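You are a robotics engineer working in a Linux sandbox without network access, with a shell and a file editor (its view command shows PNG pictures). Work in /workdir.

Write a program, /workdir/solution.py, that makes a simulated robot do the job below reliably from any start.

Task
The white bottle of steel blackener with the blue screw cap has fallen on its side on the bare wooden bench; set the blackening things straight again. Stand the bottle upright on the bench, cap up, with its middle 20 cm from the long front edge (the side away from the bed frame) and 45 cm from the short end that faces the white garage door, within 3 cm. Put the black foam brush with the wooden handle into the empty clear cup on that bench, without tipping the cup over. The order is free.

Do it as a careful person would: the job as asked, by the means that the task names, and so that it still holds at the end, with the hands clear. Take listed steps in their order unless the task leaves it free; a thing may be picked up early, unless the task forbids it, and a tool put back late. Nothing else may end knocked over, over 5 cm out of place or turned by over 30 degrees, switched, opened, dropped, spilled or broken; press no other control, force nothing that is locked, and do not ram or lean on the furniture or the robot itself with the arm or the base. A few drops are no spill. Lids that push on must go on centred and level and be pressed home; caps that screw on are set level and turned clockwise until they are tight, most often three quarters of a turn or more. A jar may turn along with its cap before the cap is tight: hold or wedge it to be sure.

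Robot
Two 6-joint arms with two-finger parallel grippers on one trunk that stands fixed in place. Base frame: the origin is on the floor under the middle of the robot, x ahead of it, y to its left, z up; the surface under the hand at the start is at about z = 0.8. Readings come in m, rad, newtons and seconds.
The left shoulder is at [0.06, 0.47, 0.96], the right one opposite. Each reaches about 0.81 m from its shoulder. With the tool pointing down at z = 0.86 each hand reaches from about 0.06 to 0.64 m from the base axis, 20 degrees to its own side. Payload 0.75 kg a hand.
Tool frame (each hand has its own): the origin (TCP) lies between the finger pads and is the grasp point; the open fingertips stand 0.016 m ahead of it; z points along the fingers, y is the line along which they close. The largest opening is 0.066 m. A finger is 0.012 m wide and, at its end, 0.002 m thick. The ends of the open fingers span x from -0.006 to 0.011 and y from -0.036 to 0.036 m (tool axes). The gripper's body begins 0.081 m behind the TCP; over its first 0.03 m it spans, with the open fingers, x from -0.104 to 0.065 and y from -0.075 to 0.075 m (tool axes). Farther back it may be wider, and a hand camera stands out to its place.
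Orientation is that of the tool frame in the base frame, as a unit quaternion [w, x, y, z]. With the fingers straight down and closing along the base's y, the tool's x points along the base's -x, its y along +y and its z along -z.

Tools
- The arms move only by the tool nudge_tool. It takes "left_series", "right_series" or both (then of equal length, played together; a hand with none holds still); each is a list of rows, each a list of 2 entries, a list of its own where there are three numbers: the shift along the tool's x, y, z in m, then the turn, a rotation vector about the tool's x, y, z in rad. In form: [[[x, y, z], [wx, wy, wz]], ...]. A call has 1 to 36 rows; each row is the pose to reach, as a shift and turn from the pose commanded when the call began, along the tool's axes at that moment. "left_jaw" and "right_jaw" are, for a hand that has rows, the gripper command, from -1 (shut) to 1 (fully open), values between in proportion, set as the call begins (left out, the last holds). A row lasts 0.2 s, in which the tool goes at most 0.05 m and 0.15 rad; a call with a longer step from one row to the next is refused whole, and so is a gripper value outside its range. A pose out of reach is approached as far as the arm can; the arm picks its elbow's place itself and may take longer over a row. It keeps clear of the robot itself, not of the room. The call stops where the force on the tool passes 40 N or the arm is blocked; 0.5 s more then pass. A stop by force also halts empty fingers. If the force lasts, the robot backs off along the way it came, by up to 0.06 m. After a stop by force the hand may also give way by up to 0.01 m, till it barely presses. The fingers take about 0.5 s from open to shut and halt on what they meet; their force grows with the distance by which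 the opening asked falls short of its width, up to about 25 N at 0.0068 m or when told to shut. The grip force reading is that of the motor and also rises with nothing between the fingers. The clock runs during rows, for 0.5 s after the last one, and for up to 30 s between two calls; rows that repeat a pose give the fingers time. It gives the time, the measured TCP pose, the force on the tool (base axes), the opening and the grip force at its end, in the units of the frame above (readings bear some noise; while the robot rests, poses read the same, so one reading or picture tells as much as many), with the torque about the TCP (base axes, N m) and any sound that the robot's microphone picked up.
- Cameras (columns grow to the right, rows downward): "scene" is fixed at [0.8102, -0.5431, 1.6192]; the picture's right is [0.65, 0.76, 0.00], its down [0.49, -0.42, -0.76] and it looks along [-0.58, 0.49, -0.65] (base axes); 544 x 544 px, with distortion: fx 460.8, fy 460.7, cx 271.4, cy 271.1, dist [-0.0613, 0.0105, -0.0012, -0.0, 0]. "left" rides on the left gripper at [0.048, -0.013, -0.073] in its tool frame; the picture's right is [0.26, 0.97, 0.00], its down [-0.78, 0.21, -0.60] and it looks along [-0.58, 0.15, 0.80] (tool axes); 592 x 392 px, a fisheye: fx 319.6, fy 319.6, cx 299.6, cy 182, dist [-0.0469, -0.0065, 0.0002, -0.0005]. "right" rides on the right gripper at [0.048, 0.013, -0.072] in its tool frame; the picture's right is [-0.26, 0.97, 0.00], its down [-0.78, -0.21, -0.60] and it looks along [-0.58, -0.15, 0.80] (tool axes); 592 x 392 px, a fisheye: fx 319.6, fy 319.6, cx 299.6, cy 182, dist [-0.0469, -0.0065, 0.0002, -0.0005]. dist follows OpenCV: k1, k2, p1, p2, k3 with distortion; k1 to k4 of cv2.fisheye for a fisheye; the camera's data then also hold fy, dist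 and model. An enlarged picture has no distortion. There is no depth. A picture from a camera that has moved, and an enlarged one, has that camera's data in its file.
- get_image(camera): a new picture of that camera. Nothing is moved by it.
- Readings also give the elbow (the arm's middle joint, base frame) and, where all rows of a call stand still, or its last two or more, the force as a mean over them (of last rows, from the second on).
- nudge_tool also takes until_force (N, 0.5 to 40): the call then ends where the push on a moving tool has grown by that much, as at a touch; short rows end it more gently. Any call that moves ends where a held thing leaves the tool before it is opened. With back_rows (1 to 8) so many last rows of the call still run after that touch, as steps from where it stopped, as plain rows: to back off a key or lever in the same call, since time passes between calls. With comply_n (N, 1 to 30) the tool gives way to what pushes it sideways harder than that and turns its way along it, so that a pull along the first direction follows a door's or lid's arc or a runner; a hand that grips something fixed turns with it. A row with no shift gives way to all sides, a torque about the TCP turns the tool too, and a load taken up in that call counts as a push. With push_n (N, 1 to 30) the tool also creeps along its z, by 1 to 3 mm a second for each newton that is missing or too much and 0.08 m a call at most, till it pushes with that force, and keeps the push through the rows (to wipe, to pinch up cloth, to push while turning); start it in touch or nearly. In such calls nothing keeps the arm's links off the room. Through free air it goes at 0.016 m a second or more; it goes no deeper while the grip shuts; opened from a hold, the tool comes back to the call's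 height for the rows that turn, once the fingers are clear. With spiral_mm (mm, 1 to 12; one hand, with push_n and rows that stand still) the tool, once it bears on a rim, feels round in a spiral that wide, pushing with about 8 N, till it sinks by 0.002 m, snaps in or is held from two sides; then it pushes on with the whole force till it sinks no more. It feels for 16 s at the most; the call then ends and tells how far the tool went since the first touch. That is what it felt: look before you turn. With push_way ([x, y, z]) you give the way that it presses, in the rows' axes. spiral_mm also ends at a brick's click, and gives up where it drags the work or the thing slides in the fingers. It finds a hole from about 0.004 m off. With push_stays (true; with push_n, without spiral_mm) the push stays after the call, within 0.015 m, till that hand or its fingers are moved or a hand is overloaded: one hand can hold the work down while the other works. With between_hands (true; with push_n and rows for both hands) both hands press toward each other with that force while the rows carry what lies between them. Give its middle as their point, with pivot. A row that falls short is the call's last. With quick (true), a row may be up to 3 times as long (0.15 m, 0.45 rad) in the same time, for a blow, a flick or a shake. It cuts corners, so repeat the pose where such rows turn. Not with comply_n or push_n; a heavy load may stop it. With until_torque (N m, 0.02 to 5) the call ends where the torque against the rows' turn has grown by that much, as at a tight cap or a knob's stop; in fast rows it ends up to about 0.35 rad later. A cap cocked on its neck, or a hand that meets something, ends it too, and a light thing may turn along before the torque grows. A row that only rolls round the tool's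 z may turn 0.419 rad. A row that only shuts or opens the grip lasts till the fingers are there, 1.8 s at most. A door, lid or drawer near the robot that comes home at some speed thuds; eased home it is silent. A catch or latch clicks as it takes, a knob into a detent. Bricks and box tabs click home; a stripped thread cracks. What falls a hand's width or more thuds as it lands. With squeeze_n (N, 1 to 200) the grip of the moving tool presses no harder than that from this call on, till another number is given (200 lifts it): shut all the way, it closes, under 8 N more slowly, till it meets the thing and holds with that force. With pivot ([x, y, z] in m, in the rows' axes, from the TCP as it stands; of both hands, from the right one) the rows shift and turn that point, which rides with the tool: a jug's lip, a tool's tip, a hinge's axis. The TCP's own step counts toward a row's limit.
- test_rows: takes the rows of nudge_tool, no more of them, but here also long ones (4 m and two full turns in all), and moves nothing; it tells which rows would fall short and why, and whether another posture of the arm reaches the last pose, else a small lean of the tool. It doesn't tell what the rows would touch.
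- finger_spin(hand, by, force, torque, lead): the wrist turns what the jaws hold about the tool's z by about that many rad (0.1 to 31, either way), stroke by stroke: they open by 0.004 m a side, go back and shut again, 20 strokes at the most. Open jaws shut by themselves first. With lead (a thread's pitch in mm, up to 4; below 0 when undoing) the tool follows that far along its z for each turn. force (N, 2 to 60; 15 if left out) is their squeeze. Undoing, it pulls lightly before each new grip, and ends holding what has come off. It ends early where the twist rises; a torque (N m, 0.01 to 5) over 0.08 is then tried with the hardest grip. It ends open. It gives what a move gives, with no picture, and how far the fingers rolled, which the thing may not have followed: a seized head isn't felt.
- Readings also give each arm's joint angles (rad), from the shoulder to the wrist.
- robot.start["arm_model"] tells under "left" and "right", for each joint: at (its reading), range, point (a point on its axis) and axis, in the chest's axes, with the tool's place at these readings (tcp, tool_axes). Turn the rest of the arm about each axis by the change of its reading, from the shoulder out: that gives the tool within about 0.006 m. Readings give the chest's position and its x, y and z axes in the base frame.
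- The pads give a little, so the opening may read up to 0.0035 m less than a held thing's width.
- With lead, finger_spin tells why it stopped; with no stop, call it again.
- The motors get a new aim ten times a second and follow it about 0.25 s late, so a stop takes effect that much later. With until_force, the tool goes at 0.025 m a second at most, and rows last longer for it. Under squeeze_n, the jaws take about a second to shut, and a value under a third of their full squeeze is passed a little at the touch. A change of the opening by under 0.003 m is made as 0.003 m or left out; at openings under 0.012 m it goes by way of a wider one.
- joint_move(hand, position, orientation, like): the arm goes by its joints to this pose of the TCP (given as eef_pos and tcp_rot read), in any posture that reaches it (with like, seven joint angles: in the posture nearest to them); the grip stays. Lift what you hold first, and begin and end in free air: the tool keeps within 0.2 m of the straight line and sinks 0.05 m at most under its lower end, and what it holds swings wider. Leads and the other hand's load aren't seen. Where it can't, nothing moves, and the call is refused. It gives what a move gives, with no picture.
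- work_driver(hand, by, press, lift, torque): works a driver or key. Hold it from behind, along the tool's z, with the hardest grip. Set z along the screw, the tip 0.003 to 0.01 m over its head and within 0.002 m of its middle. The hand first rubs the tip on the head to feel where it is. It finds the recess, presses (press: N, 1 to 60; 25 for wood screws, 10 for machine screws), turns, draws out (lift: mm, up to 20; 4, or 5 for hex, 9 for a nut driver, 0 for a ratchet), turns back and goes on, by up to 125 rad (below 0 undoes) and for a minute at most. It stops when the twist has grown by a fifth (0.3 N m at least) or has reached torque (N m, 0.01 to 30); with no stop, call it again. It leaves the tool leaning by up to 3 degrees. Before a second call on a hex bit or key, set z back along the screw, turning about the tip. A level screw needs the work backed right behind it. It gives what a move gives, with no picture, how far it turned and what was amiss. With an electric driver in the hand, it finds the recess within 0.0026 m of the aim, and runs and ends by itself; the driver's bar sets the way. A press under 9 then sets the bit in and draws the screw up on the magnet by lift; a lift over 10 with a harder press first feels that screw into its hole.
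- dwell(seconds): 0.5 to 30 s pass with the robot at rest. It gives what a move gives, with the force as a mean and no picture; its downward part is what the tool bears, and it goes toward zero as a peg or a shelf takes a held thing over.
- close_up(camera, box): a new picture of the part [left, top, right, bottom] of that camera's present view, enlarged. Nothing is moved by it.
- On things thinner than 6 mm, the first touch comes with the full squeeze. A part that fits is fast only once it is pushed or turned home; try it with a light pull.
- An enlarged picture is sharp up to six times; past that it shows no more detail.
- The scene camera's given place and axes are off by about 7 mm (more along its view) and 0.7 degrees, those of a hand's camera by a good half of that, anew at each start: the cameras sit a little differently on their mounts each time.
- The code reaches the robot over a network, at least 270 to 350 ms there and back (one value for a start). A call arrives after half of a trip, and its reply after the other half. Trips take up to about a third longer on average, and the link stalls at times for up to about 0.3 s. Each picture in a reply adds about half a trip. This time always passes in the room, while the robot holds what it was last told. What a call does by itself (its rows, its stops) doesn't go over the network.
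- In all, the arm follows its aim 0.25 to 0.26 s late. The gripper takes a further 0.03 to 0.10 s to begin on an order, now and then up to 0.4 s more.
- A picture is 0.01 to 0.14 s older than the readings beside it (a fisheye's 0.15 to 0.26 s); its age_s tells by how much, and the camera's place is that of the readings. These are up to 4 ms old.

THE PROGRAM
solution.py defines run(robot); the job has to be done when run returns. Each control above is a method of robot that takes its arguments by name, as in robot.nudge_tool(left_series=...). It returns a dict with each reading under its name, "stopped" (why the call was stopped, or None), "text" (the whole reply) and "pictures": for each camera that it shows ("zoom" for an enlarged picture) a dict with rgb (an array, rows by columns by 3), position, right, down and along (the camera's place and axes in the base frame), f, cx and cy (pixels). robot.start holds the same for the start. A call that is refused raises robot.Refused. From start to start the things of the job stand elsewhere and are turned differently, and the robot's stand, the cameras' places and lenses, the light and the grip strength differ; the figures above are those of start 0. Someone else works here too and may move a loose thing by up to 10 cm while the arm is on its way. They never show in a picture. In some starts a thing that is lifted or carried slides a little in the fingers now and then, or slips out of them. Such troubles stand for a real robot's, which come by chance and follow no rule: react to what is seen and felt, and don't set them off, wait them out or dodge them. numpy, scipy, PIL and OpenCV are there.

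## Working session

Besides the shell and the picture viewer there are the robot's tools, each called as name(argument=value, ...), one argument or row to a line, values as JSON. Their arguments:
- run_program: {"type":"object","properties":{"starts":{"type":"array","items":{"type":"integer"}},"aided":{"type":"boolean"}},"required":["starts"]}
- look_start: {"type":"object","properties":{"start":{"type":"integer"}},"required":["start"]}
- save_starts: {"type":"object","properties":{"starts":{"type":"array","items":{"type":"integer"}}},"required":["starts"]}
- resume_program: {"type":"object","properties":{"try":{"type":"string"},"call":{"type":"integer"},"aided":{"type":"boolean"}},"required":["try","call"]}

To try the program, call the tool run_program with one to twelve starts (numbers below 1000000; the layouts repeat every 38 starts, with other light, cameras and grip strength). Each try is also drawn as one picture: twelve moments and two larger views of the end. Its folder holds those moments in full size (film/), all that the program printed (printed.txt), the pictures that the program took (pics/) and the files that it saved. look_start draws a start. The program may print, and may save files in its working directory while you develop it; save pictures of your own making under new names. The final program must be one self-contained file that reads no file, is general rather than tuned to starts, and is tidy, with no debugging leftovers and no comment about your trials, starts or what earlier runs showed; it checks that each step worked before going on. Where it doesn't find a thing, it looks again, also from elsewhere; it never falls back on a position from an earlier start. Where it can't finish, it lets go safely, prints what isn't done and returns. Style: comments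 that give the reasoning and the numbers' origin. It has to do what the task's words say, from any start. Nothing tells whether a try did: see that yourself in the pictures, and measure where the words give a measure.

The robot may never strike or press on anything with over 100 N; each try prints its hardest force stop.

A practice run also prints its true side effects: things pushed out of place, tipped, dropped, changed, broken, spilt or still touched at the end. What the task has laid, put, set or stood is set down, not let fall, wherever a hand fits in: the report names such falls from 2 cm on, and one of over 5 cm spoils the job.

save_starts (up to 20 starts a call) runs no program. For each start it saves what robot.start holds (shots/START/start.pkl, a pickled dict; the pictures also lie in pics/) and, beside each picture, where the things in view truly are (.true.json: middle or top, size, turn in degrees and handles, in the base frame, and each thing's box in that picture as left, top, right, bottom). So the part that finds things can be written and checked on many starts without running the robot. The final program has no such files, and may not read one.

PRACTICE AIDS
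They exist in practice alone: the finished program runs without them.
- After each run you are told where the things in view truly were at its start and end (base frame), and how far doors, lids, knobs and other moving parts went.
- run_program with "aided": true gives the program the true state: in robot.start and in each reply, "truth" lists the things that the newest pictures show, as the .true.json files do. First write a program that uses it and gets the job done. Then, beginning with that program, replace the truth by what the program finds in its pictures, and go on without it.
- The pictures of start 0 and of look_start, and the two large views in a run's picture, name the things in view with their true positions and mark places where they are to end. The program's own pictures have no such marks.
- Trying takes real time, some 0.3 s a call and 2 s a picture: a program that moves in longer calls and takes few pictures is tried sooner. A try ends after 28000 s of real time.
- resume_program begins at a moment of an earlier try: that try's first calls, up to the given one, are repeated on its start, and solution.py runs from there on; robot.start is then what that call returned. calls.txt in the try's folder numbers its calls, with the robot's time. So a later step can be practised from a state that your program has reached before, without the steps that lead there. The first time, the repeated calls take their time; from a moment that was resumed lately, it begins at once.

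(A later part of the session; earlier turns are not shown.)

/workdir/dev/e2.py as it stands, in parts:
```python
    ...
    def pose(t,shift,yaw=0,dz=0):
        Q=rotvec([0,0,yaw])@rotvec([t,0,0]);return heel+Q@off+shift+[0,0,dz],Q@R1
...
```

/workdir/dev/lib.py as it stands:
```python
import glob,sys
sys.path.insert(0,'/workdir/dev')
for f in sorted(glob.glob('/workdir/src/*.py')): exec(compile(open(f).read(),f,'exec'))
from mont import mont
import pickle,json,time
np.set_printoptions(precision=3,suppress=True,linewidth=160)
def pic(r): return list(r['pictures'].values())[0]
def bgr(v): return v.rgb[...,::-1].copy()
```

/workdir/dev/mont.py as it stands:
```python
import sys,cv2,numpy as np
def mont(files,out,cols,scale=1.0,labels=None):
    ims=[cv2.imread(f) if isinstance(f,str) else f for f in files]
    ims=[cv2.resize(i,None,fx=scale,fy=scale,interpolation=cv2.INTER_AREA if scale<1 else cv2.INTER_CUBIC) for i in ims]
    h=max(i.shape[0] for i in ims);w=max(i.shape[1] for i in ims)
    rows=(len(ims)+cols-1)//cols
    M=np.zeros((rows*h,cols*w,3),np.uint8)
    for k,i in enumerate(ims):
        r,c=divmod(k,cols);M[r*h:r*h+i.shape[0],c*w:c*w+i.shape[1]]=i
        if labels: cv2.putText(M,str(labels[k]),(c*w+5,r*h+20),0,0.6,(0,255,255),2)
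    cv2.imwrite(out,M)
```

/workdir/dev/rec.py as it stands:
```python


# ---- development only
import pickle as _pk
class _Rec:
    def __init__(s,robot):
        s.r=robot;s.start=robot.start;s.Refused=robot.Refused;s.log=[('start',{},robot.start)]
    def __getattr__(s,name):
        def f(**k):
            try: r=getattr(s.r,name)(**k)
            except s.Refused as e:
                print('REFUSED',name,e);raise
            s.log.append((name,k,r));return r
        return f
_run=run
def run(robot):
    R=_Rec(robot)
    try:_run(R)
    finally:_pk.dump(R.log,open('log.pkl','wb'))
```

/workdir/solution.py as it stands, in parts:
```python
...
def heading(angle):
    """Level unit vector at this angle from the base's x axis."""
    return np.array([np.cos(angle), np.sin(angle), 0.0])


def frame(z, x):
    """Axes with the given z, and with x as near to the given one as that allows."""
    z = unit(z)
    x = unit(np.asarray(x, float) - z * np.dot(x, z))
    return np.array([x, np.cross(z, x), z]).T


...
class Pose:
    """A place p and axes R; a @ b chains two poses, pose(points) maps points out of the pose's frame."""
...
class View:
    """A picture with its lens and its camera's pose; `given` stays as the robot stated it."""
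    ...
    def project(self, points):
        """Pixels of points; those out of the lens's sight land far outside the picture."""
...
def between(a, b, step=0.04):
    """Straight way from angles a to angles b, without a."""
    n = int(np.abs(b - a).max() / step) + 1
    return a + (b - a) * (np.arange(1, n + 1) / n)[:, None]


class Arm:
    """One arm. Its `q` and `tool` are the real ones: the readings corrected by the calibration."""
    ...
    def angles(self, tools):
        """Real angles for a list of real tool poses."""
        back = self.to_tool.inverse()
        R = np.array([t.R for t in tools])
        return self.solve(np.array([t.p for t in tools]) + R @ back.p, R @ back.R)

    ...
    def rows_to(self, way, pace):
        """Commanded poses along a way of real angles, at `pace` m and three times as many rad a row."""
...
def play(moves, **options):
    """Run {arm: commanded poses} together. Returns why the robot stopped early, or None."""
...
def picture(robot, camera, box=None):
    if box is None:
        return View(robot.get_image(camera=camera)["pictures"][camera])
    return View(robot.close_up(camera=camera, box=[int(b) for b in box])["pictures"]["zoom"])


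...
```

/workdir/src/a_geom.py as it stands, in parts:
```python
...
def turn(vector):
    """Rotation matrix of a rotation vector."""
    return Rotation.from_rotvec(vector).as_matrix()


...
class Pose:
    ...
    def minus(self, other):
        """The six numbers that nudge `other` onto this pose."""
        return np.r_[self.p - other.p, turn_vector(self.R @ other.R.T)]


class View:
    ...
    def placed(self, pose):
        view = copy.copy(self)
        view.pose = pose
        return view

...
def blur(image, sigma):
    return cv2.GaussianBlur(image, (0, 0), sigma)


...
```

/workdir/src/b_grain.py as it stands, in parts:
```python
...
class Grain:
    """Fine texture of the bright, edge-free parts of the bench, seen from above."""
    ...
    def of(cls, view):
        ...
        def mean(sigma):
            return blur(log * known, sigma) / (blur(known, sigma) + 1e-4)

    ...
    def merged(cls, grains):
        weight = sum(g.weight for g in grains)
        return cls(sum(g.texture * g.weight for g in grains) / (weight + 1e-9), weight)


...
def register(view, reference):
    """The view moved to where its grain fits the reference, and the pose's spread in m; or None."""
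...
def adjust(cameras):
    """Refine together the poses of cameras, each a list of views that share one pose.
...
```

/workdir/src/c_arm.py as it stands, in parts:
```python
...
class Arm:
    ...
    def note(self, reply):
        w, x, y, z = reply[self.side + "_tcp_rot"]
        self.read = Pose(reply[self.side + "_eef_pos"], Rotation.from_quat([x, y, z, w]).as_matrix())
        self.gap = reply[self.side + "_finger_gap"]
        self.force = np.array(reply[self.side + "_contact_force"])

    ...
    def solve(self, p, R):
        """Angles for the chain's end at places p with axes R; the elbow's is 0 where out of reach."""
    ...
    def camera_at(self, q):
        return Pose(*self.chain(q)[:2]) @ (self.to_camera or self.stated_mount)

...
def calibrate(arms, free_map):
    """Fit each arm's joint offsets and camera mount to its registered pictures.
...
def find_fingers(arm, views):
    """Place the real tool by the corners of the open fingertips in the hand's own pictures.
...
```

run_program(
  starts=[23],
  aided=true,
)

```text
start 23: the program ran to its end; ended at 3 s after 7 calls; force stops 0; side effects: none; picture: runs/009_start23/film.png
truly, at the start (base frame, m): blackener bottle middle [0.473, 0.217, 0.835], turned 1.0 degrees; bare bench top top [0.655, 0.135, 0.8], turned -90.0 degrees; foam brush middle [0.294, -0.103, 0.808], turned -108.0 degrees; mixing cup middle [0.593, -0.023, 0.862], turned -107.0 degrees; levelling foot middle [0.64, 0.13, 1.017], turned -90.0 degrees; steel centre leg middle [0.465, 0.055, 0.9], turned -90.0 degrees; hammer-in insert middle [0.64, 0.13, 0.991], turned -90.0 degrees; bottle cap middle [0.473, 0.296, 0.835], turned 1.0 degrees; hammer-in insert middle [0.58, -0.4, 0.819], turned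 -83.0 degrees
truly, at the end (base frame, m): blackener bottle middle [0.473, 0.217, 0.835], turned 1.0 degrees; bare bench top top [0.655, 0.135, 0.8], turned -90.0 degrees; foam brush middle [0.294, -0.103, 0.808], turned -108.0 degrees; mixing cup middle [0.593, -0.023, 0.862], turned -107.0 degrees; levelling foot middle [0.64, 0.13, 1.017], turned -90.0 degrees; steel centre leg middle [0.465, 0.055, 0.9], turned -90.0 degrees; hammer-in insert middle [0.64, 0.13, 0.991], turned -90.0 degrees; bottle cap middle [0.473, 0.296, 0.835], turned 1.0 degrees; hammer-in insert middle [0.58, -0.4, 0.819], turned -83.0 degrees
[0, 0, 592, 392] (592, 592, 3) [138. 138.] [295.8 295.8] [-65.  -65.   64.9  64.9]
[60, 0, 540, 230] (592, 592, 3) [241. 241.] [294.8 384.3] [-50.7 -57.9  50.9  40.6]
[60, 0, 540, 120] (592, 592, 3) [241. 241.] [294.8 431.9] [-50.7 -60.8  50.9  33.4]
[110, 0, 490, 230] (592, 592, 3) [356. 356.] [294.9 406.2] [-39.6 -48.8  39.8  27.4]
[110, 0, 490, 120] (592, 592, 3) [356. 356.] [294.9 472.7] [-39.6 -53.   39.8  18.4]
[150, 0, 450, 200] (592, 592, 3) [489.5 489.5] [294.8 460.4] [-31.1 -43.2  31.2  14.9]
[200, 0, 400, 200] (592, 592, 3) [785. 785.] [294.4 542.4] [-20.6 -34.6  20.7   3.5]
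```

```bash
cd /workdir && cat > dev/e4.py <<'E'

SURVEY=[((0.30,0.47,1.16),(0,0,-1),180),
        ((0.26,0.22,1.17),(0.3,0.0,-1),175),
        ((0.37,0.17,1.16),(0.15,-0.3,-1),100),
        ((0.52,0.37,1.15),(0.35,-0.3,-1),60),
        ((0.40,0.30,1.15),(0.25,0.35,-1),-125)]
def run(robot):
    arms=[Arm(robot,s) for s in('left','right')]
    sc=View(robot.start['pictures']['scene'])
    for y in(-0.25,0.05,0.35):
        P=np.array([0.47,y,0.82]);h=0.24*sc.f[0]/np.linalg.norm(P-sc.pose.p);uv=np.clip(sc.project(P),h,543-h)
        picture(robot,'scene',np.r_[uv-h,uv+h])
    cmd=[]
    for k,(p,z,az) in enumerate(SURVEY):
        mv={}
        for a in arms:
            m=np.array([1,a.sign,1])
            q=a.angles([Pose(m*p,frame(m*z,m*heading(np.radians(az))))])[0]
            mv[a]=a.rows_to(between(a.q,q),0.045)
        if k:
            st=play(mv)
            if st:print('STOP',st)
            for a in arms:picture(robot,a.side)
E
cat src/a_*.py src/b_*.py src/c_*.py dev/e4.py dev/rec.py > solution.py; python - <<'E'
import json,glob
import numpy as np
for n in range(38):
    T=json.load(open(glob.glob(f'/workdir/shots/{n}/pics/*scene.true.json')[0]))
    T=T if isinstance(T,list) else T.get('things',T)
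    d={t['name']:t for t in T}
    f=lambda k:(np.round(d[k].get('centre',d[k].get('middle'))[:2],2).tolist(),round(d[k].get('yaw',0))) if k in d else None
    print(n,f('blackener bottle'),f('foam brush'),f('mixing cup'))
E
```

```text
0 ([0.47, 0.17], 1) ([0.33, -0.15], 70) ([0.46, -0.22], 89)
1 ([0.47, 0.22], 1) ([0.35, 0.01], -75) ([0.47, -0.09], 90)
2 ([0.52, 0.17], 1) ([0.36, -0.12], -102) ([0.51, -0.16], -167)
3 ([0.52, 0.17], 1) ([0.38, -0.05], 121) ([0.46, -0.21], -105)
4 ([0.57, 0.12], 1) ([0.42, -0.24], -119) ([0.56, -0.26], 162)
5 ([0.57, 0.17], 1) ([0.42, -0.13], 68) ([0.56, -0.21], 98)
6 ([0.52, 0.17], 1) ([0.35, -0.1], 117) ([0.49, -0.25], -174)
7 ([0.52, 0.17], 1) ([0.41, -0.21], -98) ([0.54, -0.14], -90)
8 ([0.47, 0.17], 1) ([0.32, -0.23], -96) ([0.46, -0.2], -168)
9 ([0.52, 0.07], 1) ([0.37, -0.13], 75) ([0.52, -0.22], -84)
10 ([0.52, 0.12], 1) ([0.36, -0.27], 56) ([0.54, -0.18], -90)
11 ([0.52, 0.12], 1) ([0.38, -0.09], 110) ([0.5, -0.2], 86)
12 ([0.52, 0.12], 1) ([0.35, -0.16], -85) ([0.51, -0.21], 105)
13 ([0.52, 0.17], 1) ([0.36, -0.01], -119) ([0.51, -0.22], -82)
14 ([0.47, 0.22], 1) ([0.35, -0.0], 102) ([0.46, -0.14], -178)
15 ([0.57, 0.17], 1) ([0.42, -0.18], 68) ([0.56, -0.13], -87)
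16 ([0.52, 0.17], 1) ([0.37, 0.02], -128) ([0.51, -0.25], -175)
17 ([0.52, 0.12], 1) ([0.46, -0.3], 172) ([0.54, -0.18], -90)
18 ([0.57, 0.17], 1) ([0.54, -0.11], 178) ([0.56, -0.23], 175)
19 ([0.57, 0.22], 1) ([0.41, -0.09], 85) ([0.56, -0.18], -8)
20 ([0.57, 0.12], 1) ([0.4, -0.18], -118) ([0.56, -0.27], -12)
21 ([0.52, 0.17], 1) ([0.35, -0.13], -72) ([0.51, -0.14], -108)
22 ([0.52, 0.17], 1) ([0.36, -0.02], -86) ([0.5, -0.14], 91)
23 ([0.47, 0.22], 1) ([0.29, -0.1], -108) ([0.59, -0.02], -107)
24 ([0.52, 0.22], 1) ([0.34, -0.13], 91) ([0.51, -0.13], -179)
25 ([0.52, 0.22], 1) ([0.41, -0.12], 93) ([0.51, -0.15], -76)
26 ([0.42, 0.17], 1) ([0.27, -0.16], -102) ([0.55, -0.07], 175)
27 ([0.52, 0.12], 1) ([0.38, -0.09], -119) ([0.51, -0.24], 171)
28 ([0.52, 0.17], 1) ([0.4, -0.07], 88) ([0.51, -0.19], -71)
29 ([0.57, 0.17], 1) ([0.4, -0.05], -95) ([0.58, -0.14], -90)
30 ([0.52, 0.22], 1) ([0.36, -0.12], 77) ([0.5, -0.13], -94)
31 ([0.52, 0.12], 1) ([0.38, -0.23], -114) ([0.64, -0.14], 0)
32 ([0.52, 0.12], 1) ([0.37, -0.23], 53) ([0.64, -0.1], 102)
33 ([0.47, 0.17], 1) ([0.32, -0.13], 117) ([0.46, -0.24], -82)
34 ([0.52, 0.17], 1) ([0.35, -0.14], 120) ([0.5, -0.2], -98)
35 ([0.42, 0.17], 1) ([0.31, -0.15], -106) ([0.54, -0.04], -100)
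36 ([0.57, 0.22], 1) ([0.42, 0.07], -116) ([0.5, -0.11], 94)
37 ([0.57, 0.17], 1) ([0.38, -0.16], 95) ([0.57, -0.18], -176)
```

run_program(
  starts=[0,1,2,3,4,5,6,7,8,9,10,11],
  aided=true,
)

```text
start 0: the program ran to its end; ended at 20 s after 15 calls; force stops 0; side effects: none; picture: runs/010_start0/film.png
truly, at the start (base frame, m): blackener bottle middle [0.473, 0.167, 0.835], turned 1.0 degrees; bare bench top top [0.655, 0.085, 0.8], turned -90.0 degrees; foam brush middle [0.331, -0.151, 0.808], turned 70.0 degrees; mixing cup middle [0.465, -0.217, 0.862], turned 89.0 degrees; bottle cap middle [0.473, 0.246, 0.835], turned 1.0 degrees; hammer-in insert middle [0.58, -0.45, 0.819], turned -83.0 degrees; hammer-in insert middle [0.57, -0.37, 0.819], turned -102.0 degrees
truly, at the end (base frame, m): blackener bottle middle [0.473, 0.167, 0.835], turned 1.0 degrees; bare bench top top [0.655, 0.085, 0.8], turned -90.0 degrees; foam brush middle [0.331, -0.151, 0.808], turned 70.0 degrees; mixing cup middle [0.465, -0.217, 0.862], turned 89.0 degrees; bottle cap middle [0.473, 0.246, 0.835], turned 1.0 degrees; levelling foot middle [0.64, 0.08, 1.017], turned -90.0 degrees; hammer-in insert middle [0.64, 0.08, 0.991], turned -90.0 degrees; hammer-in insert middle [0.58, -0.29, 0.819], turned -70.0 degrees; hammer-in insert middle [0.57, -0.37, 0.819], turned -102.0 degrees; steel sample plate middle [0.59, 0.26, 0.805], turned -90.0 degrees; hammer-in insert middle [0.58, -0.45, 0.819], turned -83.0 degrees; steel centre leg middle [0.465, 0.005, 0.9], turned -90.0 degrees; blackened steel plate middle [0.59, 0.45, 0.805], turned -90.0 degrees; hammer-in insert middle [0.655, -0.33, 0.819], turned -115.0 degrees; steel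 centre leg middle [0.64, 0.08, 0.9], turned -90.0 degrees; 14 mm spanner middle [0.63, -0.19, 0.804], turned -5.0 degrees

start 1: the program ran to its end; ended at 20 s after 15 calls; force stops 0; side effects: none; picture: runs/010_start1/film.png
truly, at the start (base frame, m): blackener bottle middle [0.473, 0.217, 0.835], turned 1.0 degrees; foam brush middle [0.353, 0.008, 0.808], turned -75.0 degrees; mixing cup middle [0.466, -0.094, 0.862], turned 90.0 degrees; levelling foot middle [0.64, 0.13, 1.017], turned -90.0 degrees; steel centre leg middle [0.465, 0.055, 0.9], turned -90.0 degrees; hammer-in insert middle [0.64, 0.13, 0.991], turned -90.0 degrees; bottle cap middle [0.473, 0.296, 0.835], turned 1.0 degrees; hammer-in insert middle [0.58, -0.4, 0.819], turned -83.0 degrees
truly, at the end (base frame, m): blackener bottle middle [0.473, 0.217, 0.835], turned 1.0 degrees; bare bench top top [0.655, 0.135, 0.8], turned -90.0 degrees; foam brush middle [0.353, 0.008, 0.808], turned -75.0 degrees; mixing cup middle [0.466, -0.094, 0.862], turned 90.0 degrees; levelling foot middle [0.64, 0.13, 1.017], turned -90.0 degrees; bottle cap middle [0.473, 0.296, 0.835], turned 1.0 degrees; hammer-in insert middle [0.64, 0.13, 0.991], turned -90.0 degrees; hammer-in insert middle [0.57, -0.32, 0.819], turned -102.0 degrees; hammer-in insert middle [0.58, -0.24, 0.819], turned -70.0 degrees; steel centre leg middle [0.465, 0.055, 0.9], turned -90.0 degrees; hammer-in insert middle [0.58, -0.4, 0.819], turned -83.0 degrees; steel sample plate middle [0.59, 0.31, 0.805], turned -90.0 degrees; steel centre leg middle [0.64, 0.13, 0.9], turned -90.0 degrees; hammer-in insert middle [0.655, -0.28, 0.819], turned -115.0 degrees; hammer-in insert middle [0.66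, -0.36, 0.819], turned -86.0 degrees; 14 mm spanner middle [0.63, -0.14, 0.804], turned -5.0 degrees

start 2: the program ran to its end; ended at 21 s after 15 calls; force stops 0; side effects: none; picture: runs/010_start2/film.png
truly, at the start (base frame, m): blackener bottle middle [0.523, 0.167, 0.835], turned 1.0 degrees; foam brush middle [0.356, -0.124, 0.808], turned -102.0 degrees; mixing cup middle [0.506, -0.162, 0.862], turned -167.0 degrees; bottle cap middle [0.523, 0.246, 0.835], turned 1.0 degrees
truly, at the end (base frame, m): blackener bottle middle [0.523, 0.167, 0.835], turned 1.0 degrees; bare bench top top [0.705, 0.085, 0.8], turned -90.0 degrees; foam brush middle [0.356, -0.124, 0.808], turned -102.0 degrees; mixing cup middle [0.506, -0.162, 0.862], turned -167.0 degrees; bottle cap middle [0.523, 0.246, 0.835], turned 1.0 degrees; levelling foot middle [0.69, 0.08, 1.017], turned -90.0 degrees; hammer-in insert middle [0.69, 0.08, 0.991], turned -90.0 degrees; hammer-in insert middle [0.63, -0.29, 0.819], turned -70.0 degrees; hammer-in insert middle [0.62, -0.37, 0.819], turned -102.0 degrees; steel sample plate middle [0.64, 0.26, 0.805], turned -90.0 degrees; steel centre leg middle [0.515, 0.005, 0.9], turned -90.0 degrees; hammer-in insert middle [0.63, -0.45, 0.819], turned -83.0 degrees; blackened steel plate middle [0.64, 0.45, 0.805], turned -90.0 degrees; hammer-in insert middle [0.705, -0.33, 0.819], turned -115.0 degrees

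start 3: the program ran to its end; ended at 20 s after 15 calls; force stops 0; side effects: none; picture: runs/010_start3/film.png
truly, at the start (base frame, m): blackener bottle middle [0.523, 0.167, 0.835], turned 1.0 degrees; bare bench top top [0.705, 0.085, 0.8], turned -90.0 degrees; foam brush middle [0.377, -0.05, 0.808], turned 121.0 degrees; mixing cup middle [0.462, -0.214, 0.862], turned -105.0 degrees
truly, at the end (base frame, m): blackener bottle middle [0.523, 0.167, 0.835], turned 1.0 degrees; bare bench top top [0.705, 0.085, 0.8], turned -90.0 degrees; foam brush middle [0.377, -0.05, 0.808], turned 121.0 degrees; mixing cup middle [0.462, -0.214, 0.862], turned -105.0 degrees; bottle cap middle [0.523, 0.246, 0.835], turned 1.0 degrees; levelling foot middle [0.69, 0.08, 1.017], turned -90.0 degrees; hammer-in insert middle [0.69, 0.08, 0.991], turned -90.0 degrees; hammer-in insert middle [0.63, -0.29, 0.819], turned -70.0 degrees; hammer-in insert middle [0.62, -0.37, 0.819], turned -102.0 degrees; steel sample plate middle [0.64, 0.26, 0.805], turned -90.0 degrees; steel centre leg middle [0.515, 0.005, 0.9], turned -90.0 degrees; hammer-in insert middle [0.63, -0.45, 0.819], turned -83.0 degrees; hammer-in insert middle [0.705, -0.33, 0.819], turned -115.0 degrees; blackened steel plate middle [0.64, 0.45, 0.805], turned -90.0 degrees; 14 mm spanner middle [0.68, -0.19, 0.804], turned -5.0 degrees

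start 4: the program ran to its end; ended at 20 s after 15 calls; force stops 0; side effects: none; picture: runs/010_start4/film.png
truly, at the start (base frame, m): blackener bottle middle [0.573, 0.117, 0.835], turned 1.0 degrees; bare bench top top [0.755, 0.035, 0.8], turned -90.0 degrees; foam brush middle [0.417, -0.235, 0.808], turned -119.0 degrees; mixing cup middle [0.56, -0.256, 0.862], turned 162.0 degrees
truly, at the end (base frame, m): blackener bottle middle [0.573, 0.117, 0.835], turned 1.0 degrees; bare bench top top [0.755, 0.035, 0.8], turned -90.0 degrees; foam brush middle [0.417, -0.235, 0.808], turned -119.0 degrees; mixing cup middle [0.56, -0.256, 0.862], turned 162.0 degrees; bottle cap middle [0.573, 0.196, 0.835], turned 1.0 degrees; steel centre leg middle [0.565, -0.045, 0.9], turned -90.0 degrees; hammer-in insert middle [0.68, -0.34, 0.819], turned -70.0 degrees; hammer-in insert middle [0.67, -0.42, 0.819], turned -102.0 degrees; levelling foot middle [0.74, 0.03, 1.017], turned -90.0 degrees

start 5: the program ran to its end; ended at 20 s after 15 calls; force stops 0; side effects: none; picture: runs/010_start5/film.png
truly, at the start (base frame, m): blackener bottle middle [0.573, 0.167, 0.835], turned 1.0 degrees; bare bench top top [0.755, 0.085, 0.8], turned -90.0 degrees; foam brush middle [0.42, -0.132, 0.808], turned 68.0 degrees; mixing cup middle [0.559, -0.206, 0.862], turned 98.0 degrees
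truly, at the end (base frame, m): blackener bottle middle [0.573, 0.167, 0.835], turned 1.0 degrees; bare bench top top [0.755, 0.085, 0.8], turned -90.0 degrees; foam brush middle [0.42, -0.132, 0.808], turned 68.0 degrees; mixing cup middle [0.559, -0.206, 0.862], turned 98.0 degrees; bottle cap middle [0.573, 0.246, 0.835], turned 1.0 degrees; levelling foot middle [0.74, 0.08, 1.017], turned -90.0 degrees; hammer-in insert middle [0.68, -0.29, 0.819], turned -70.0 degrees; hammer-in insert middle [0.67, -0.37, 0.819], turned -102.0 degrees; hammer-in insert middle [0.74, 0.08, 0.991], turned -90.0 degrees; steel centre leg middle [0.565, 0.005, 0.9], turned -90.0 degrees; steel sample plate middle [0.69, 0.26, 0.805], turned -90.0 degrees

start 6: the program ran to its end; ended at 19 s after 15 calls; force stops 0; side effects: none; picture: runs/010_start6/film.png
truly, at the start (base frame, m): blackener bottle middle [0.523, 0.167, 0.835], turned 1.0 degrees; bare bench top top [0.705, 0.085, 0.8], turned -90.0 degrees; foam brush middle [0.349, -0.101, 0.808], turned 117.0 degrees; mixing cup middle [0.492, -0.252, 0.862], turned -174.0 degrees; steel centre leg middle [0.515, 0.005, 0.9], turned -90.0 degrees
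truly, at the end (base frame, m): blackener bottle middle [0.523, 0.167, 0.835], turned 1.0 degrees; bare bench top top [0.705, 0.085, 0.8], turned -90.0 degrees; foam brush middle [0.349, -0.101, 0.808], turned 117.0 degrees; mixing cup middle [0.492, -0.252, 0.862], turned -174.0 degrees; bottle cap middle [0.523, 0.246, 0.835], turned 1.0 degrees; levelling foot middle [0.69, 0.08, 1.017], turned -90.0 degrees; hammer-in insert middle [0.69, 0.08, 0.991], turned -90.0 degrees; hammer-in insert middle [0.63, -0.29, 0.819], turned -70.0 degrees; hammer-in insert middle [0.62, -0.37, 0.819], turned -102.0 degrees; steel sample plate middle [0.64, 0.26, 0.805], turned -90.0 degrees; steel centre leg middle [0.515, 0.005, 0.9], turned -90.0 degrees; hammer-in insert middle [0.63, -0.45, 0.819], turned -83.0 degrees; blackened steel plate middle [0.64, 0.45, 0.805], turned -90.0 degrees; hammer-in insert middle [0.705, -0.33, 0.819], turned -115.0 degrees

start 7: the program ran to its end; ended at 21 s after 15 calls; force stops 0; side effects: none; picture: runs/010_start7/film.png
truly, at the start (base frame, m): blackener bottle middle [0.523, 0.167, 0.835], turned 1.0 degrees; bare bench top top [0.705, 0.085, 0.8], turned -90.0 degrees; foam brush middle [0.412, -0.211, 0.808], turned -98.0 degrees; mixing cup middle [0.535, -0.135, 0.862], turned -90.0 degrees
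truly, at the end (base frame, m): blackener bottle middle [0.523, 0.167, 0.835], turned 1.0 degrees; bare bench top top [0.705, 0.085, 0.8], turned -90.0 degrees; foam brush middle [0.412, -0.211, 0.808], turned -98.0 degrees; mixing cup middle [0.535, -0.135, 0.862], turned -90.0 degrees; bottle cap middle [0.523, 0.246, 0.835], turned 1.0 degrees; levelling foot middle [0.69, 0.08, 1.017], turned -90.0 degrees; hammer-in insert middle [0.69, 0.08, 0.991], turned -90.0 degrees; hammer-in insert middle [0.63, -0.29, 0.819], turned -70.0 degrees; hammer-in insert middle [0.62, -0.37, 0.819], turned -102.0 degrees; steel sample plate middle [0.64, 0.26, 0.805], turned -90.0 degrees; steel centre leg middle [0.515, 0.005, 0.9], turned -90.0 degrees; hammer-in insert middle [0.63, -0.45, 0.819], turned -83.0 degrees; blackened steel plate middle [0.64, 0.45, 0.805], turned -90.0 degrees; hammer-in insert middle [0.705, -0.33, 0.819], turned -115.0 degrees

start 8: the program ran to its end; ended at 21 s after 15 calls; force stops 0; side effects: none; picture: runs/010_start8/film.png
truly, at the start (base frame, m): blackener bottle middle [0.473, 0.167, 0.835], turned 1.0 degrees; bare bench top top [0.655, 0.085, 0.8], turned -90.0 degrees; foam brush middle [0.325, -0.231, 0.808], turned -96.0 degrees; mixing cup middle [0.458, -0.201, 0.862], turned -168.0 degrees; steel centre leg middle [0.465, 0.005, 0.9], turned -90.0 degrees
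truly, at the end (base frame, m): blackener bottle middle [0.473, 0.167, 0.835], turned 1.0 degrees; bare bench top top [0.655, 0.085, 0.8], turned -90.0 degrees; foam brush middle [0.325, -0.231, 0.808], turned -96.0 degrees; mixing cup middle [0.458, -0.201, 0.862], turned -168.0 degrees; bottle cap middle [0.473, 0.246, 0.835], turned 1.0 degrees; levelling foot middle [0.64, 0.08, 1.017], turned -90.0 degrees; hammer-in insert middle [0.64, 0.08, 0.991], turned -90.0 degrees; hammer-in insert middle [0.58, -0.29, 0.819], turned -70.0 degrees; hammer-in insert middle [0.57, -0.37, 0.819], turned -102.0 degrees; steel sample plate middle [0.59, 0.26, 0.805], turned -90.0 degrees; hammer-in insert middle [0.58, -0.45, 0.819], turned -83.0 degrees; hammer-in insert middle [0.655, -0.33, 0.819], turned -115.0 degrees; steel centre leg middle [0.465, 0.005, 0.9], turned -90.0 degrees; blackened steel plate middle [0.59, 0.45, 0.805], turned -90.0 degrees; 14 mm spanner middle [0.63, -0.19, 0.804], turned -5.0 degrees; hammer-in insert middle [0.66, -0.41, 0.819], turned -86.0 degrees

start 9: the program ran to its end; ended at 21 s after 15 calls; force stops 0; side effects: none; picture: runs/010_start9/film.png
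truly, at the start (base frame, m): blackener bottle middle [0.523, 0.067, 0.835], turned 1.0 degrees; foam brush middle [0.372, -0.129, 0.808], turned 75.0 degrees; mixing cup middle [0.519, -0.216, 0.862], turned -84.0 degrees; steel centre leg middle [0.515, -0.095, 0.9], turned -90.0 degrees
truly, at the end (base frame, m): blackener bottle middle [0.523, 0.067, 0.835], turned 1.0 degrees; foam brush middle [0.372, -0.129, 0.808], turned 75.0 degrees; mixing cup middle [0.519, -0.216, 0.862], turned -84.0 degrees; steel centre leg middle [0.515, -0.095, 0.9], turned -90.0 degrees; bottle cap middle [0.523, 0.146, 0.835], turned 1.0 degrees; hammer-in insert middle [0.63, -0.39, 0.819], turned -70.0 degrees; levelling foot middle [0.69, -0.02, 1.017], turned -90.0 degrees; blackened steel plate middle [0.64, 0.35, 0.805], turned -90.0 degrees; hammer-in insert middle [0.62, -0.47, 0.819], turned -102.0 degrees; hammer-in insert middle [0.69, -0.02, 0.991], turned -90.0 degrees; steel sample plate middle [0.64, 0.16, 0.805], turned -90.0 degrees; 14 mm spanner middle [0.68, -0.29, 0.804], turned -5.0 degrees

start 10: the program ran to its end; ended at 21 s after 15 calls; force stops 0; side effects: none; picture: runs/010_start10/film.png
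truly, at the start (base frame, m): blackener bottle middle [0.523, 0.117, 0.835], turned 1.0 degrees; bare bench top top [0.705, 0.035, 0.8], turned -90.0 degrees; foam brush middle [0.36, -0.272, 0.808], turned 56.0 degrees; mixing cup middle [0.535, -0.185, 0.862], turned -90.0 degrees; steel centre leg middle [0.515, -0.045, 0.9], turned -90.0 degrees
truly, at the end (base frame, m): blackener bottle middle [0.523, 0.117, 0.835], turned 1.0 degrees; bare bench top top [0.705, 0.035, 0.8], turned -90.0 degrees; foam brush middle [0.36, -0.272, 0.808], turned 56.0 degrees; mixing cup middle [0.535, -0.185, 0.862], turned -90.0 degrees; bottle cap middle [0.523, 0.196, 0.835], turned 1.0 degrees; steel centre leg middle [0.515, -0.045, 0.9], turned -90.0 degrees; hammer-in insert middle [0.63, -0.34, 0.819], turned -70.0 degrees; levelling foot middle [0.69, 0.03, 1.017], turned -90.0 degrees; hammer-in insert middle [0.62, -0.42, 0.819], turned -102.0 degrees; hammer-in insert middle [0.69, 0.03, 0.991], turned -90.0 degrees; steel sample plate middle [0.64, 0.21, 0.805], turned -90.0 degrees; blackened steel plate middle [0.64, 0.4, 0.805], turned -90.0 degrees; 14 mm spanner middle [0.68, -0.24, 0.804], turned -5.0 degrees; hammer-in insert middle [0.63, -0.5, 0.819], turned -83.0 degrees

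start 11: the program ran to its end; ended at 19 s after 15 calls; force stops 0; side effects: none; picture: runs/010_start11/film.png
truly, at the start (base frame, m): blackener bottle middle [0.523, 0.117, 0.835], turned 1.0 degrees; foam brush middle [0.376, -0.089, 0.808], turned 110.0 degrees; mixing cup middle [0.498, -0.198, 0.862], turned 86.0 degrees
truly, at the end (base frame, m): blackener bottle middle [0.523, 0.117, 0.835], turned 1.0 degrees; foam brush middle [0.376, -0.089, 0.808], turned 110.0 degrees; mixing cup middle [0.498, -0.198, 0.862], turned 86.0 degrees; bottle cap middle [0.523, 0.196, 0.835], turned 1.0 degrees; steel centre leg middle [0.515, -0.045, 0.9], turned -90.0 degrees; hammer-in insert middle [0.63, -0.34, 0.819], turned -70.0 degrees; levelling foot middle [0.69, 0.03, 1.017], turned -90.0 degrees; hammer-in insert middle [0.62, -0.42, 0.819], turned -102.0 degrees; steel sample plate middle [0.64, 0.21, 0.805], turned -90.0 degrees; hammer-in insert middle [0.69, 0.03, 0.991], turned -90.0 degrees; blackened steel plate middle [0.64, 0.4, 0.805], turned -90.0 degrees; 14 mm spanner middle [0.68, -0.24, 0.804], turned -5.0 degrees; hammer-in insert middle [0.63, -0.5, 0.819], turned -83.0 degrees; hammer-in insert middle [0.705, -0.38, 0.819], turned -115.0 degrees
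```

```bash
cd /workdir && python - <<'E'
exec(open('dev/lib.py').read())
class R: pass
for n in (0,1,2,3,4,5):
    L=pickle.load(open(f'runs/010_start{n}/log.pkl','rb'))
    r=R();r.start=L[0][2]
    a=Arm(r,'left');prev=a.solve(a.command.p,a.command.R)
    print('start',n)
    for name,k,rep in L:
        if name=='nudge_tool':
            rows=k['left_series'];P=[a.command@Pose(s,turn(w)) for s,w in rows]
            a.command=P[-1];a.note(rep)
            qc=a.solve(a.command.p,a.command.R);qm=a.solve(a.read.p,a.read.R)
            print(' dir',np.round(qc-prev,2),'lag mrad',np.round((qm-qc)*1e3).astype(int),'mm',np.round((a.read.p-a.command.p)*1e3,1),'F',a.force)
            prev=qc
E
```

```text
start 0
 dir [-1.06  0.15 -0.15  0.26 -0.16 -0.9 ] lag mrad [-6 -2  6  9 10  1] mm [-1.5  2.3 -0.9] F [-5.2 10.9 -9.9]
 dir [ 0.34  0.28 -0.28 -0.38 -0.14  1.58] lag mrad [-6 -6 10 13  5 -3] mm [-2.2  2.  -1.4] F [-9.6  7.8 -6.7]
 dir [ 0.6   0.08 -0.05 -0.11 -0.1   1.29] lag mrad [-4 -6  7 10  5 -6] mm [-2.8  0.2 -0.8] F [-15.6   1.5  -9.4]
 dir [-0.56 -0.09  0.11  0.66  0.34 -3.49] lag mrad [  0  34 -10   3  -1   5] mm [ 6.2 -4.2 -9.8] F [ 15.  -10.6   7.1]
start 1
 dir [-0.19 -0.3   0.48  0.25 -0.35 -0.04] lag mrad [-4 12  3 -1  2 -2] mm [-0.3 -2.4 -4.8] F [  6.5 -11.3  10.5]
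 dir [ 0.34  0.28 -0.28 -0.38 -0.14  1.58] lag mrad [ -2 -14   9   2   3  -2] mm [-3.5  2.5  2.6] F [-7.6  5.4 -5. ]
 dir [ 0.6   0.08 -0.05 -0.11 -0.1   1.29] lag mrad [  5 -14  19  -9   2  -2] mm [-4.5  1.2  0.2] F [-15.6   1.9  -7.6]
 dir [-0.56 -0.09  0.11  0.66  0.34 -3.49] lag mrad [  6  17   4 -11 -10   3] mm [ 3.7 -2.5 -8.2] F [13.5 -8.4  5.3]
start 2
 dir [-1.06  0.15 -0.15  0.26 -0.16 -0.9 ] lag mrad [-18  -2   3  13  17 -13] mm [-4.7  1.4 -0.1] F [-4.3  9.9 -8.6]
 dir [ 0.34  0.28 -0.28 -0.38 -0.14  1.58] lag mrad [-10   0   0  16  14  -7] mm [-2.8  1.1 -1.1] F [-10.9   9.4  -8.6]
 dir [ 0.6   0.08 -0.05 -0.11 -0.1   1.29] lag mrad [-6  1  2  7  9 -8] mm [-2.  -1.2 -2.1] F [-16.7   0.1  -9.4]
 dir [-0.56 -0.09  0.11  0.66  0.34 -3.49] lag mrad [ -1  35 -15   1   6   2] mm [ 5.2 -4.6 -8.7] F [ 14.  -10.3   8.6]
start 3
 dir [-0.01 -0.4   0.62  0.25 -0.39  0.14] lag mrad [ 3 11  0 -9 -2 -3] mm [ 0.5 -2.7 -3.9] F [  6.1 -11.8  11.1]
 dir [ 0.34  0.28 -0.28 -0.38 -0.14  1.58] lag mrad [ 4 -6  1 -5  9 -3] mm [-1.7  2.7  1.7] F [-13.2   9.6 -10.2]
 dir [ 0.6   0.08 -0.05 -0.11 -0.1   1.29] lag mrad [  3   1  -2 -12  10   1] mm [-1.7 -0.6  0. ] F [-15.3   0.3  -8.6]
 dir [-0.56 -0.09  0.11  0.66  0.34 -3.49] lag mrad [  7  20  -4 -10  -8   2] mm [ 4.8 -2.6 -7.2] F [15.1 -9.5  8.7]
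start 4
 dir [-1.05  0.11  0.01  0.26 -0.27 -0.9 ] lag mrad [-17   4  -9   9  11 -15] mm [-3.1 -2.2  1.6] F [-2.6  3.7  0.7]
 dir [ 0.34  0.28 -0.28 -0.38 -0.14  1.57] lag mrad [-8 -1  4 12 15 -7] mm [-3.2  1.5 -2.3] F [-11.1   8.7  -9.9]
 dir [ 0.6   0.08 -0.05 -0.11 -0.1   1.29] lag mrad [-2 -2  5  4 11 -2] mm [-3.1  0.2 -1.7] F [-18.5   2.  -10.7]
 dir [-0.56 -0.09  0.11  0.66  0.34 -3.49] lag mrad [ -3  31 -11  -1   2   4] mm [ 4.7 -5.2 -8.6] F [ 15.3 -11.1   9.4]
start 5
 dir [-0.01 -0.48  0.75  0.26 -0.43  0.14] lag mrad [-2 11  3 -4  3 -7] mm [-0.6 -2.  -4.6] F [  7.  -11.8  10.5]
 dir [ 0.34  0.28 -0.28 -0.38 -0.14  1.58] lag mrad [  3 -18  17  -4  -1  -2] mm [-3.6  3.5  1.9] F [-11.9  10.1 -10.9]
 dir [ 0.6   0.08 -0.05 -0.11 -0.1   1.29] lag mrad [ 11  -6  13 -17   6   3] mm [-3.1  2.  -1.4] F [-15.1   1.6  -9.1]
 dir [-0.56 -0.09  0.11  0.66  0.34 -3.49] lag mrad [  7  20  -4 -12  -4   2] mm [ 3.9 -2.6 -7.3] F [14.9 -9.8  8.2]
```

```bash
cd /workdir && python - <<'E'
exec(open('dev/lib.py').read())
for n in range(38):
    s=pickle.load(open(f'shots/{n}/start.pkl','rb'))
    print(n,*[(np.round(s[a+'_eef_pos'],2).tolist(),np.round(s[a+'_tcp_rot'],1).tolist()) for a in('left','right')]) if n<12 or abs(s['right_eef_pos'][1]+0.47)>0.01 or s['left_eef_pos'][2]<1.1 else None
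E
```

```text
0 ([0.3, 0.47, 1.16], [-0.0, 0.0, 1.0, -0.0]) ([0.3, -0.47, 1.16], [-0.0, 0.0, 1.0, 0.0])
1 ([0.29, 0.2, 1.2], [-0.0, 0.0, 1.0, 0.0]) ([0.3, -0.47, 1.16], [-0.0, 0.0, 1.0, -0.0])
2 ([0.3, 0.47, 1.16], [-0.0, 0.0, 1.0, -0.0]) ([0.3, -0.47, 1.16], [-0.0, 0.0, 1.0, 0.0])
3 ([0.25, 0.15, 1.2], [-0.0, 0.0, 1.0, 0.0]) ([0.3, -0.47, 1.16], [-0.0, 0.0, 1.0, 0.0])
4 ([0.3, 0.47, 1.19], [-0.0, 0.0, 1.0, 0.0]) ([0.26, -0.14, 1.2], [-0.0, -0.0, 1.0, -0.0])
5 ([0.26, 0.13, 1.2], [-0.0, 0.0, 1.0, 0.0]) ([0.3, -0.47, 1.16], [-0.0, 0.0, 1.0, 0.0])
6 ([0.26, 0.13, 1.2], [-0.0, 0.0, 1.0, 0.0]) ([0.3, -0.47, 1.16], [-0.0, 0.0, 1.0, 0.0])
7 ([0.3, 0.47, 1.16], [-0.0, -0.0, 1.0, 0.0]) ([0.3, -0.47, 1.16], [-0.0, -0.0, 1.0, 0.0])
8 ([0.3, 0.47, 1.19], [-0.0, 0.0, 1.0, 0.0]) ([0.26, -0.13, 1.2], [-0.0, 0.0, 1.0, -0.0])
9 ([0.3, 0.47, 1.19], [-0.0, -0.0, 1.0, 0.0]) ([0.25, -0.14, 1.2], [-0.0, -0.0, 1.0, -0.0])
10 ([0.3, 0.47, 1.19], [-0.0, -0.0, 1.0, 0.0]) ([0.25, -0.14, 1.2], [-0.0, -0.0, 1.0, -0.0])
11 ([0.3, 0.47, 1.16], [-0.0, 0.0, 1.0, 0.0]) ([0.3, -0.47, 1.16], [-0.0, -0.0, 1.0, 0.0])
12 ([0.3, 0.47, 1.19], [-0.0, -0.0, 1.0, 0.0]) ([0.3, -0.18, 1.2], [-0.0, -0.0, 1.0, -0.0])
17 ([0.3, 0.47, 1.19], [-0.0, 0.0, 1.0, -0.0]) ([0.3, -0.19, 1.2], [-0.0, -0.0, 1.0, -0.0])
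32 ([0.3, 0.47, 1.19], [-0.0, -0.0, 1.0, 0.0]) ([0.26, -0.13, 1.2], [-0.0, 0.0, 1.0, -0.0])
```

```bash
cd /workdir && cat > dev/t_cal.py <<'E'
exec(open('/workdir/dev/lib.py').read())
class R: pass
def load(path):
    L=pickle.load(open(path+'/log.pkl','rb'))
    r=R();r.start=L[0][2];arms={s:Arm(r,s) for s in('left','right')}
    scene=[View(r.start['pictures']['scene'])];shots=[]
    for s in arms:shots.append((arms[s],arms[s].read,View(r.start['pictures'][s])))
    truth={}
    for name,k,rep in L:
        for t in rep.get('truth',[]):truth.setdefault(t['name'],[]).append(t)
        if name=='nudge_tool':
            for a in arms.values():a.note(rep)
        if name=='close_up' and k['camera']=='scene':scene.append(View(pic(rep)))
        if name=='get_image' and k['camera']!='scene':shots.append((arms[k['camera']],arms[k['camera']].read,View(pic(rep))))
    return r,arms,scene,shots,truth
def digest(arms,scene,shots,verbose=False):
    grains=[Grain.of(v) for v in scene];placed={}
    for _ in range(2):
        for k,(arm,read,view) in enumerate(shots):
            if k not in placed:
                p=register(view,Grain.merged(grains))
                if p is not None:placed[k]=p;grains.append(Grain.of(p))
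    keys=sorted(placed)
    out=adjust([scene]+[[placed[k]] for k in keys])
    scene=out[0]
    for k,(v,) in zip(keys,out[1:]):
        arm,read,_=shots[k];arm.fixes.append((arm.solve(read.p,read.R),v))
    carry=calibrate(list(arms.values()),True)
    scene=[v.placed(carry(v.pose)) for v in scene]
    return scene,keys
if __name__=='__main__':
  for d in sys.argv[1:]:
    r,arms,scene,shots,truth=load(d);t=time.time()
    scene,keys=digest(arms,scene,shots)
    print(d,len(keys),'of',len(shots),'t %.1f'%(time.time()-t),'scene moved',scene[0].pose.minus(scene[0].given)*1e3)
    for a in arms.values():
        res=np.array([a.camera_at(q+a.offsets).minus(v.pose) for q,v in a.fixes])*1e3
        find_fingers(a,[v for b,_,v in shots if b is a])
        print('  ',a.side,'off',(a.offsets*1e3).round(),'mount',(a.to_camera.minus(a.stated_mount)*1e3).round(1),'tool',(a.to_tool.p*1e3).round(1),'res mm',np.linalg.norm(res[:,:3],axis=1).round(1),'mrad',np.linalg.norm(res[:,3:],axis=1).round(1))
    for a in arms.values():a.robot=None
    pickle.dump(dict(scene=[v.__dict__|{'pose':(v.pose.p,v.pose.R),'given':(v.given.p,v.given.R)} for v in scene],
      hand={s:[v.__dict__|{'pose':(v.pose.p,v.pose.R),'given':(v.given.p,v.given.R)} for q,v in a.fixes] for s,a in arms.items()},truth=truth),open(d+'/cal.pkl','wb'))
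E
export OMP_NUM_THREADS=1; (python dev/t_cal.py runs/010_start{0,1,2,3,4,5} > /tmp/a.txt 2>&1 & python dev/t_cal.py runs/010_start{6,7,8,9,10,11} runs/008_start23 > /tmp/b.txt 2>&1; wait); cat /tmp/a.txt /tmp/b.txt
```

```text
runs/010_start0 10 of 10 t 15.1 scene moved [11.686 11.349 -2.252  1.747  0.654 26.26 ]
   left off [ 23.  -3.  -2. -27.  43. -44.] mount [-1.2 -2.2  3.8  4.5  0.2 -0.5] tool [ 0.1  0.1 -0.4] res mm [0.2 1.2 0.8 1.  1. ] mrad [6.5 5.8 3.2 2.9 4.1]
   right off [ 12.  -7.   0.  -1. -33. -15.] mount [-0.9 -2.4 -0.7 10.4 -4.2  0. ] tool [0. 0. 0.] res mm [3.3 1.1 0.6 1.6 0.5] mrad [8.9 1.7 2.1 0.8 1.9]
runs/010_start1 10 of 10 t 15.9 scene moved [ 13.965  -0.911  10.639   1.008   5.93  -17.161]
   left off [ -0.  -6.   3.   1. -40. -11.] mount [-3.2 -4.5 -0.3 -0.  -7.7  0.6] tool [ 0.8 -0.3  0.5] res mm [0.4 1.  0.8 1.  1.2] mrad [0.8 2.1 1.4 1.2 1.9]
   right off [-13.   2.  -4.  34. -19.  -8.] mount [ 4.4  2.  -5.7  1.2 -1.7 -0.3] tool [0. 0. 0.] res mm [1.3 0.3 0.8 0.9 1.3] mrad [3.6 1.  2.1 3.  2.7]
runs/010_start2 10 of 10 t 16.9 scene moved [-0.816 -8.547  1.599  5.53  -1.457  0.713]
   left off [  9.   3.   0. -43.  -5.  -3.] mount [-2.9  0.4 -0.  -2.3  0.5  0. ] tool [-0.4  0.1 -2.6] res mm [1.3 0.1 1.5 0.4 2.5] mrad [4.4 1.9 1.6 1.4 1.8]
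   right off [ 25.  -1.  -3. -87.   5. -97.] mount [ 1.3  2.5 -2.9 -5.  -3.1 -2.2] tool [0. 0. 0.] res mm [0.4 0.4 1.  0.6 0.6] mrad [7.7 2.8 4.6 1.6 3.1]
runs/010_start3 10 of 10 t 17.3 scene moved [-1.51  -0.12  -6.452 -3.822  0.608 -0.521]
   left off [ 10.  -3.  -1. -35. -45.   5.] mount [-1.   1.6 -1.5  1.1  1.9 -0.1] tool [0. 0. 0.] res mm [0.9 0.3 1.1 1.3 1.5] mrad [1.8 1.2 1.3 1.6 2.4]
   right off [ -2.   4.  -4.  -2. -31. -83.] mount [ 3.2  4.3 -4.1  0.6  3.6 -2.1] tool [0. 0. 0.] res mm [1.1 0.9 0.9 0.4 0.7] mrad [3.4 2.3 2.  1.6 1.7]
runs/010_start4 10 of 10 t 15.7 scene moved [ 3.518  3.41   1.678  4.929 -5.061 11.123]
   left off [ 5.  6. -8. 13. 30. -9.] mount [ 0.5 -1.1 -6.  -3.3  2.5 -0. ] tool [-0.7  0.2  0.3] res mm [0.7 0.1 1.3 0.1 1.1] mrad [3.4 2.2 4.8 1.1 1.6]
   right off [ 20.   7.  -1. -22. -29. -90.] mount [-1.2  0.9  3.6  2.6 -4.1 -1.9] tool [ 0.6  0.4 -1.6] res mm [1.2 1.1 1.5 0.8 0.4] mrad [1.  1.7 4.5 3.4 2.4]
runs/010_start5 10 of 10 t 16.1 scene moved [-9.364 -8.85   4.166 -4.674  9.406  0.412]
   left off [ -7.   4.   4. -11. -17. -29.] mount [ 0.6  0.9 -0.6 -6.9 -1.4 -0.7] tool [-0.6  0.5 -2.7] res mm [0.1 0.5 0.6 0.5 1. ] mrad [0.8 0.4 0.3 1.  1.8]
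   right off [ 21.  -3.   6. -90.  13. -36.] mount [ -1.9   1.6  -1.5 -11.7   1.7  -1. ] tool [-1.7 -1.   1.1] res mm [19.4  1.8  0.8  0.7  2.4] mrad [34.3  4.3  2.4  1.7  3.5]
runs/010_start6 10 of 10 t 17.1 scene moved [  4.487 -10.185   2.639  -6.954   0.973  -4.408]
   left off [ 24.  -9.   4. -88. -23.  16.] mount [ 1.7 -0.4 -2.2 -2.9  4.6  0.3] tool [ 0.3 -0.1  1. ] res mm [0.9 0.8 0.9 2.  1.4] mrad [1.6 1.2 1.2 0.5 2.4]
   right off [ -8.  -3.   8.  -7.   7. -61.] mount [-5.9 -3.3  2.1  1.  -9.8 -0.9] tool [0. 0. 0.] res mm [1.9 0.3 0.9 0.6 1.2] mrad [2.1 1.1 0.9 1.2 2.5]
runs/010_start7 10 of 10 t 15.9 scene moved [13.631  4.898  7.466 -7.204 -2.097 12.529]
   left off [-15.   1.  -5.  78.   5. -31.] mount [  6.4  -2.9 -11.1  -2.2  -4.   -0.4] tool [0.6 0.  0.3] res mm [0.9 0.2 0.7 0.4 0.5] mrad [3.1 2.  3.3 2.4 3.9]
   right off [  7.   4.  -2.  19. -50.  37.] mount [-3.7 -1.8 -1.3 -0.8  0.8  0.8] tool [-0.2  0.7 -1.6] res mm [1.5 0.7 1.2 1.1 1.3] mrad [2.4 1.6 1.7 1.4 2.9]
runs/010_start8 10 of 10 t 16.6 scene moved [ -6.614   0.928 -10.097  -1.128   4.713  -8.919]
   left off [-22.  -3.   1.  51.  -9.  -8.] mount [-0.8  3.6 -0.8 -0.6 -1.4 -0.7] tool [0.4 0.  0.6] res mm [1.1 1.  1.2 0.6 0.8] mrad [1.8 1.9 1.7 1.6 1.7]
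   right off [-27.   4.   0.  70.  18. -34.] mount [-1.7  0.3 -4.8 -4.1 -1.5 -0.8] tool [-0.   0.8 -0.8] res mm [1.  1.  1.2 0.6 0.8] mrad [2.8 0.9 3.  1.8 4. ]
runs/010_start9 10 of 10 t 16.9 scene moved [-0.054 -0.831  3.091  0.055  0.526 -6.66 ]
   left off [-19.  -0.   5.  58.  20. -46.] mount [ 5.8  4.5 -0.2  1.4 -5.  -1.8] tool [0. 0. 0.] res mm [1.3 0.5 1.2 0.3 0.4] mrad [3.3 1.8 2.3 1.5 0.8]
   right off [-13.   2.   1.  42.  20. -24.] mount [ 5.3  2.5 -8.1 10.5 -5.8 -0.6] tool [0. 0. 0.] res mm [0.7 0.3 0.9 0.4 0.8] mrad [0.9 1.4 0.6 1.  1.5]
runs/010_start10 10 of 10 t 16.3 scene moved [-3.913 16.933  1.054  6.854  6.691  6.343]
   left off [-9.  6. -6. 65. 29. 69.] mount [-3.3 -0.4 -0.2 -4.1 -0.4  1.5] tool [0. 0. 0.] res mm [2.2 0.6 1.8 1.2 2.3] mrad [3.4 2.  2.  2.9 2.9]
   right off [ 40.  13. -16. -70. -40. -56.] mount [-4.6 -1.8 -0.9  0.4 -0.1 -1. ] tool [ 0.8  0.3 -3.5] res mm [0.9 0.9 1.9 0.4 0.8] mrad [3.  1.6 4.  4.3 5.3]
runs/010_start11 10 of 10 t 16.8 scene moved [11.802  2.922  1.192 -9.126 11.774 10.217]
   left off [ 27.   4.   4. -63.  17. -38.] mount [ -2.5   4.5   1.  -12.6  -6.3  -1.3] tool [ 0.2  0.1 -2.4] res mm [0.7 1.4 0.8 0.4 1.1] mrad [8.7 5.6 4.6 5.  2.1]
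   right off [ 14.   1.   7. -25. -26.  52.] mount [  0.3  -7.2   1.1   0.  -12.6   2.1] tool [0. 0. 0.] res mm [2.3 1.3 0.2 0.3 0.9] mrad [3.2 4.4 2.8 2.6 1.2]
runs/008_start23 12 of 12 t 20.0 scene moved [16.705  1.437  3.681  3.43  -5.849 -1.526]
   left off [-13.   4.  -7.  53.  20. -16.] mount [-0.7  0.5 -3.5  2.3  6.2 -0.4] tool [ 0.3  0.3 -1.2] res mm [0.5 1.1 0.6 1.1 1.1 1.4] mrad [1.6 1.3 1.1 2.1 3.7 3.4]
   right off [ 21.   1.  -3. -38. -22.  10.] mount [ 3.3  0.1 -4.  -3.5 -1.5  0.3] tool [ 0.9  0.8 -1.6] res mm [1.  1.  0.5 1.4 0.4 0.4] mrad [2.4 2.6 2.6 4.1 1.3 3.4]
```

```bash
cd /workdir && cat > dev/ld.py <<'E'
exec(open('/workdir/dev/lib.py').read())
def mkview(d):
    v=View.__new__(View);v.__dict__.update(d);v.pose=Pose(*d['pose']);v.given=Pose(*d['given']);return v
def loadcal(d):
    c=pickle.load(open(d+'/cal.pkl','rb'))
    return [mkview(x) for x in c['scene']],{s:[mkview(x) for x in c['hand'][s]] for s in c['hand']},c['truth']
DIRS=['runs/010_start%d'%i for i in range(12)]+['runs/008_start23']
E
python - <<'E'
exec(open('dev/ld.py').read())
ims=[]
for d in DIRS[:4]+DIRS[9:11]:
    sc,h,tr=loadcal(d)
    for s in h:
        light=np.max([blur(v.rgb.astype(np.float32).mean(2),0.7) for v in h[s]],axis=0)
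        ims.append(cv2.cvtColor(light.astype(np.uint8),cv2.COLOR_GRAY2BGR))
mont(ims,'dev/o.png',4,0.6)
E
```

```text
(no output)
```

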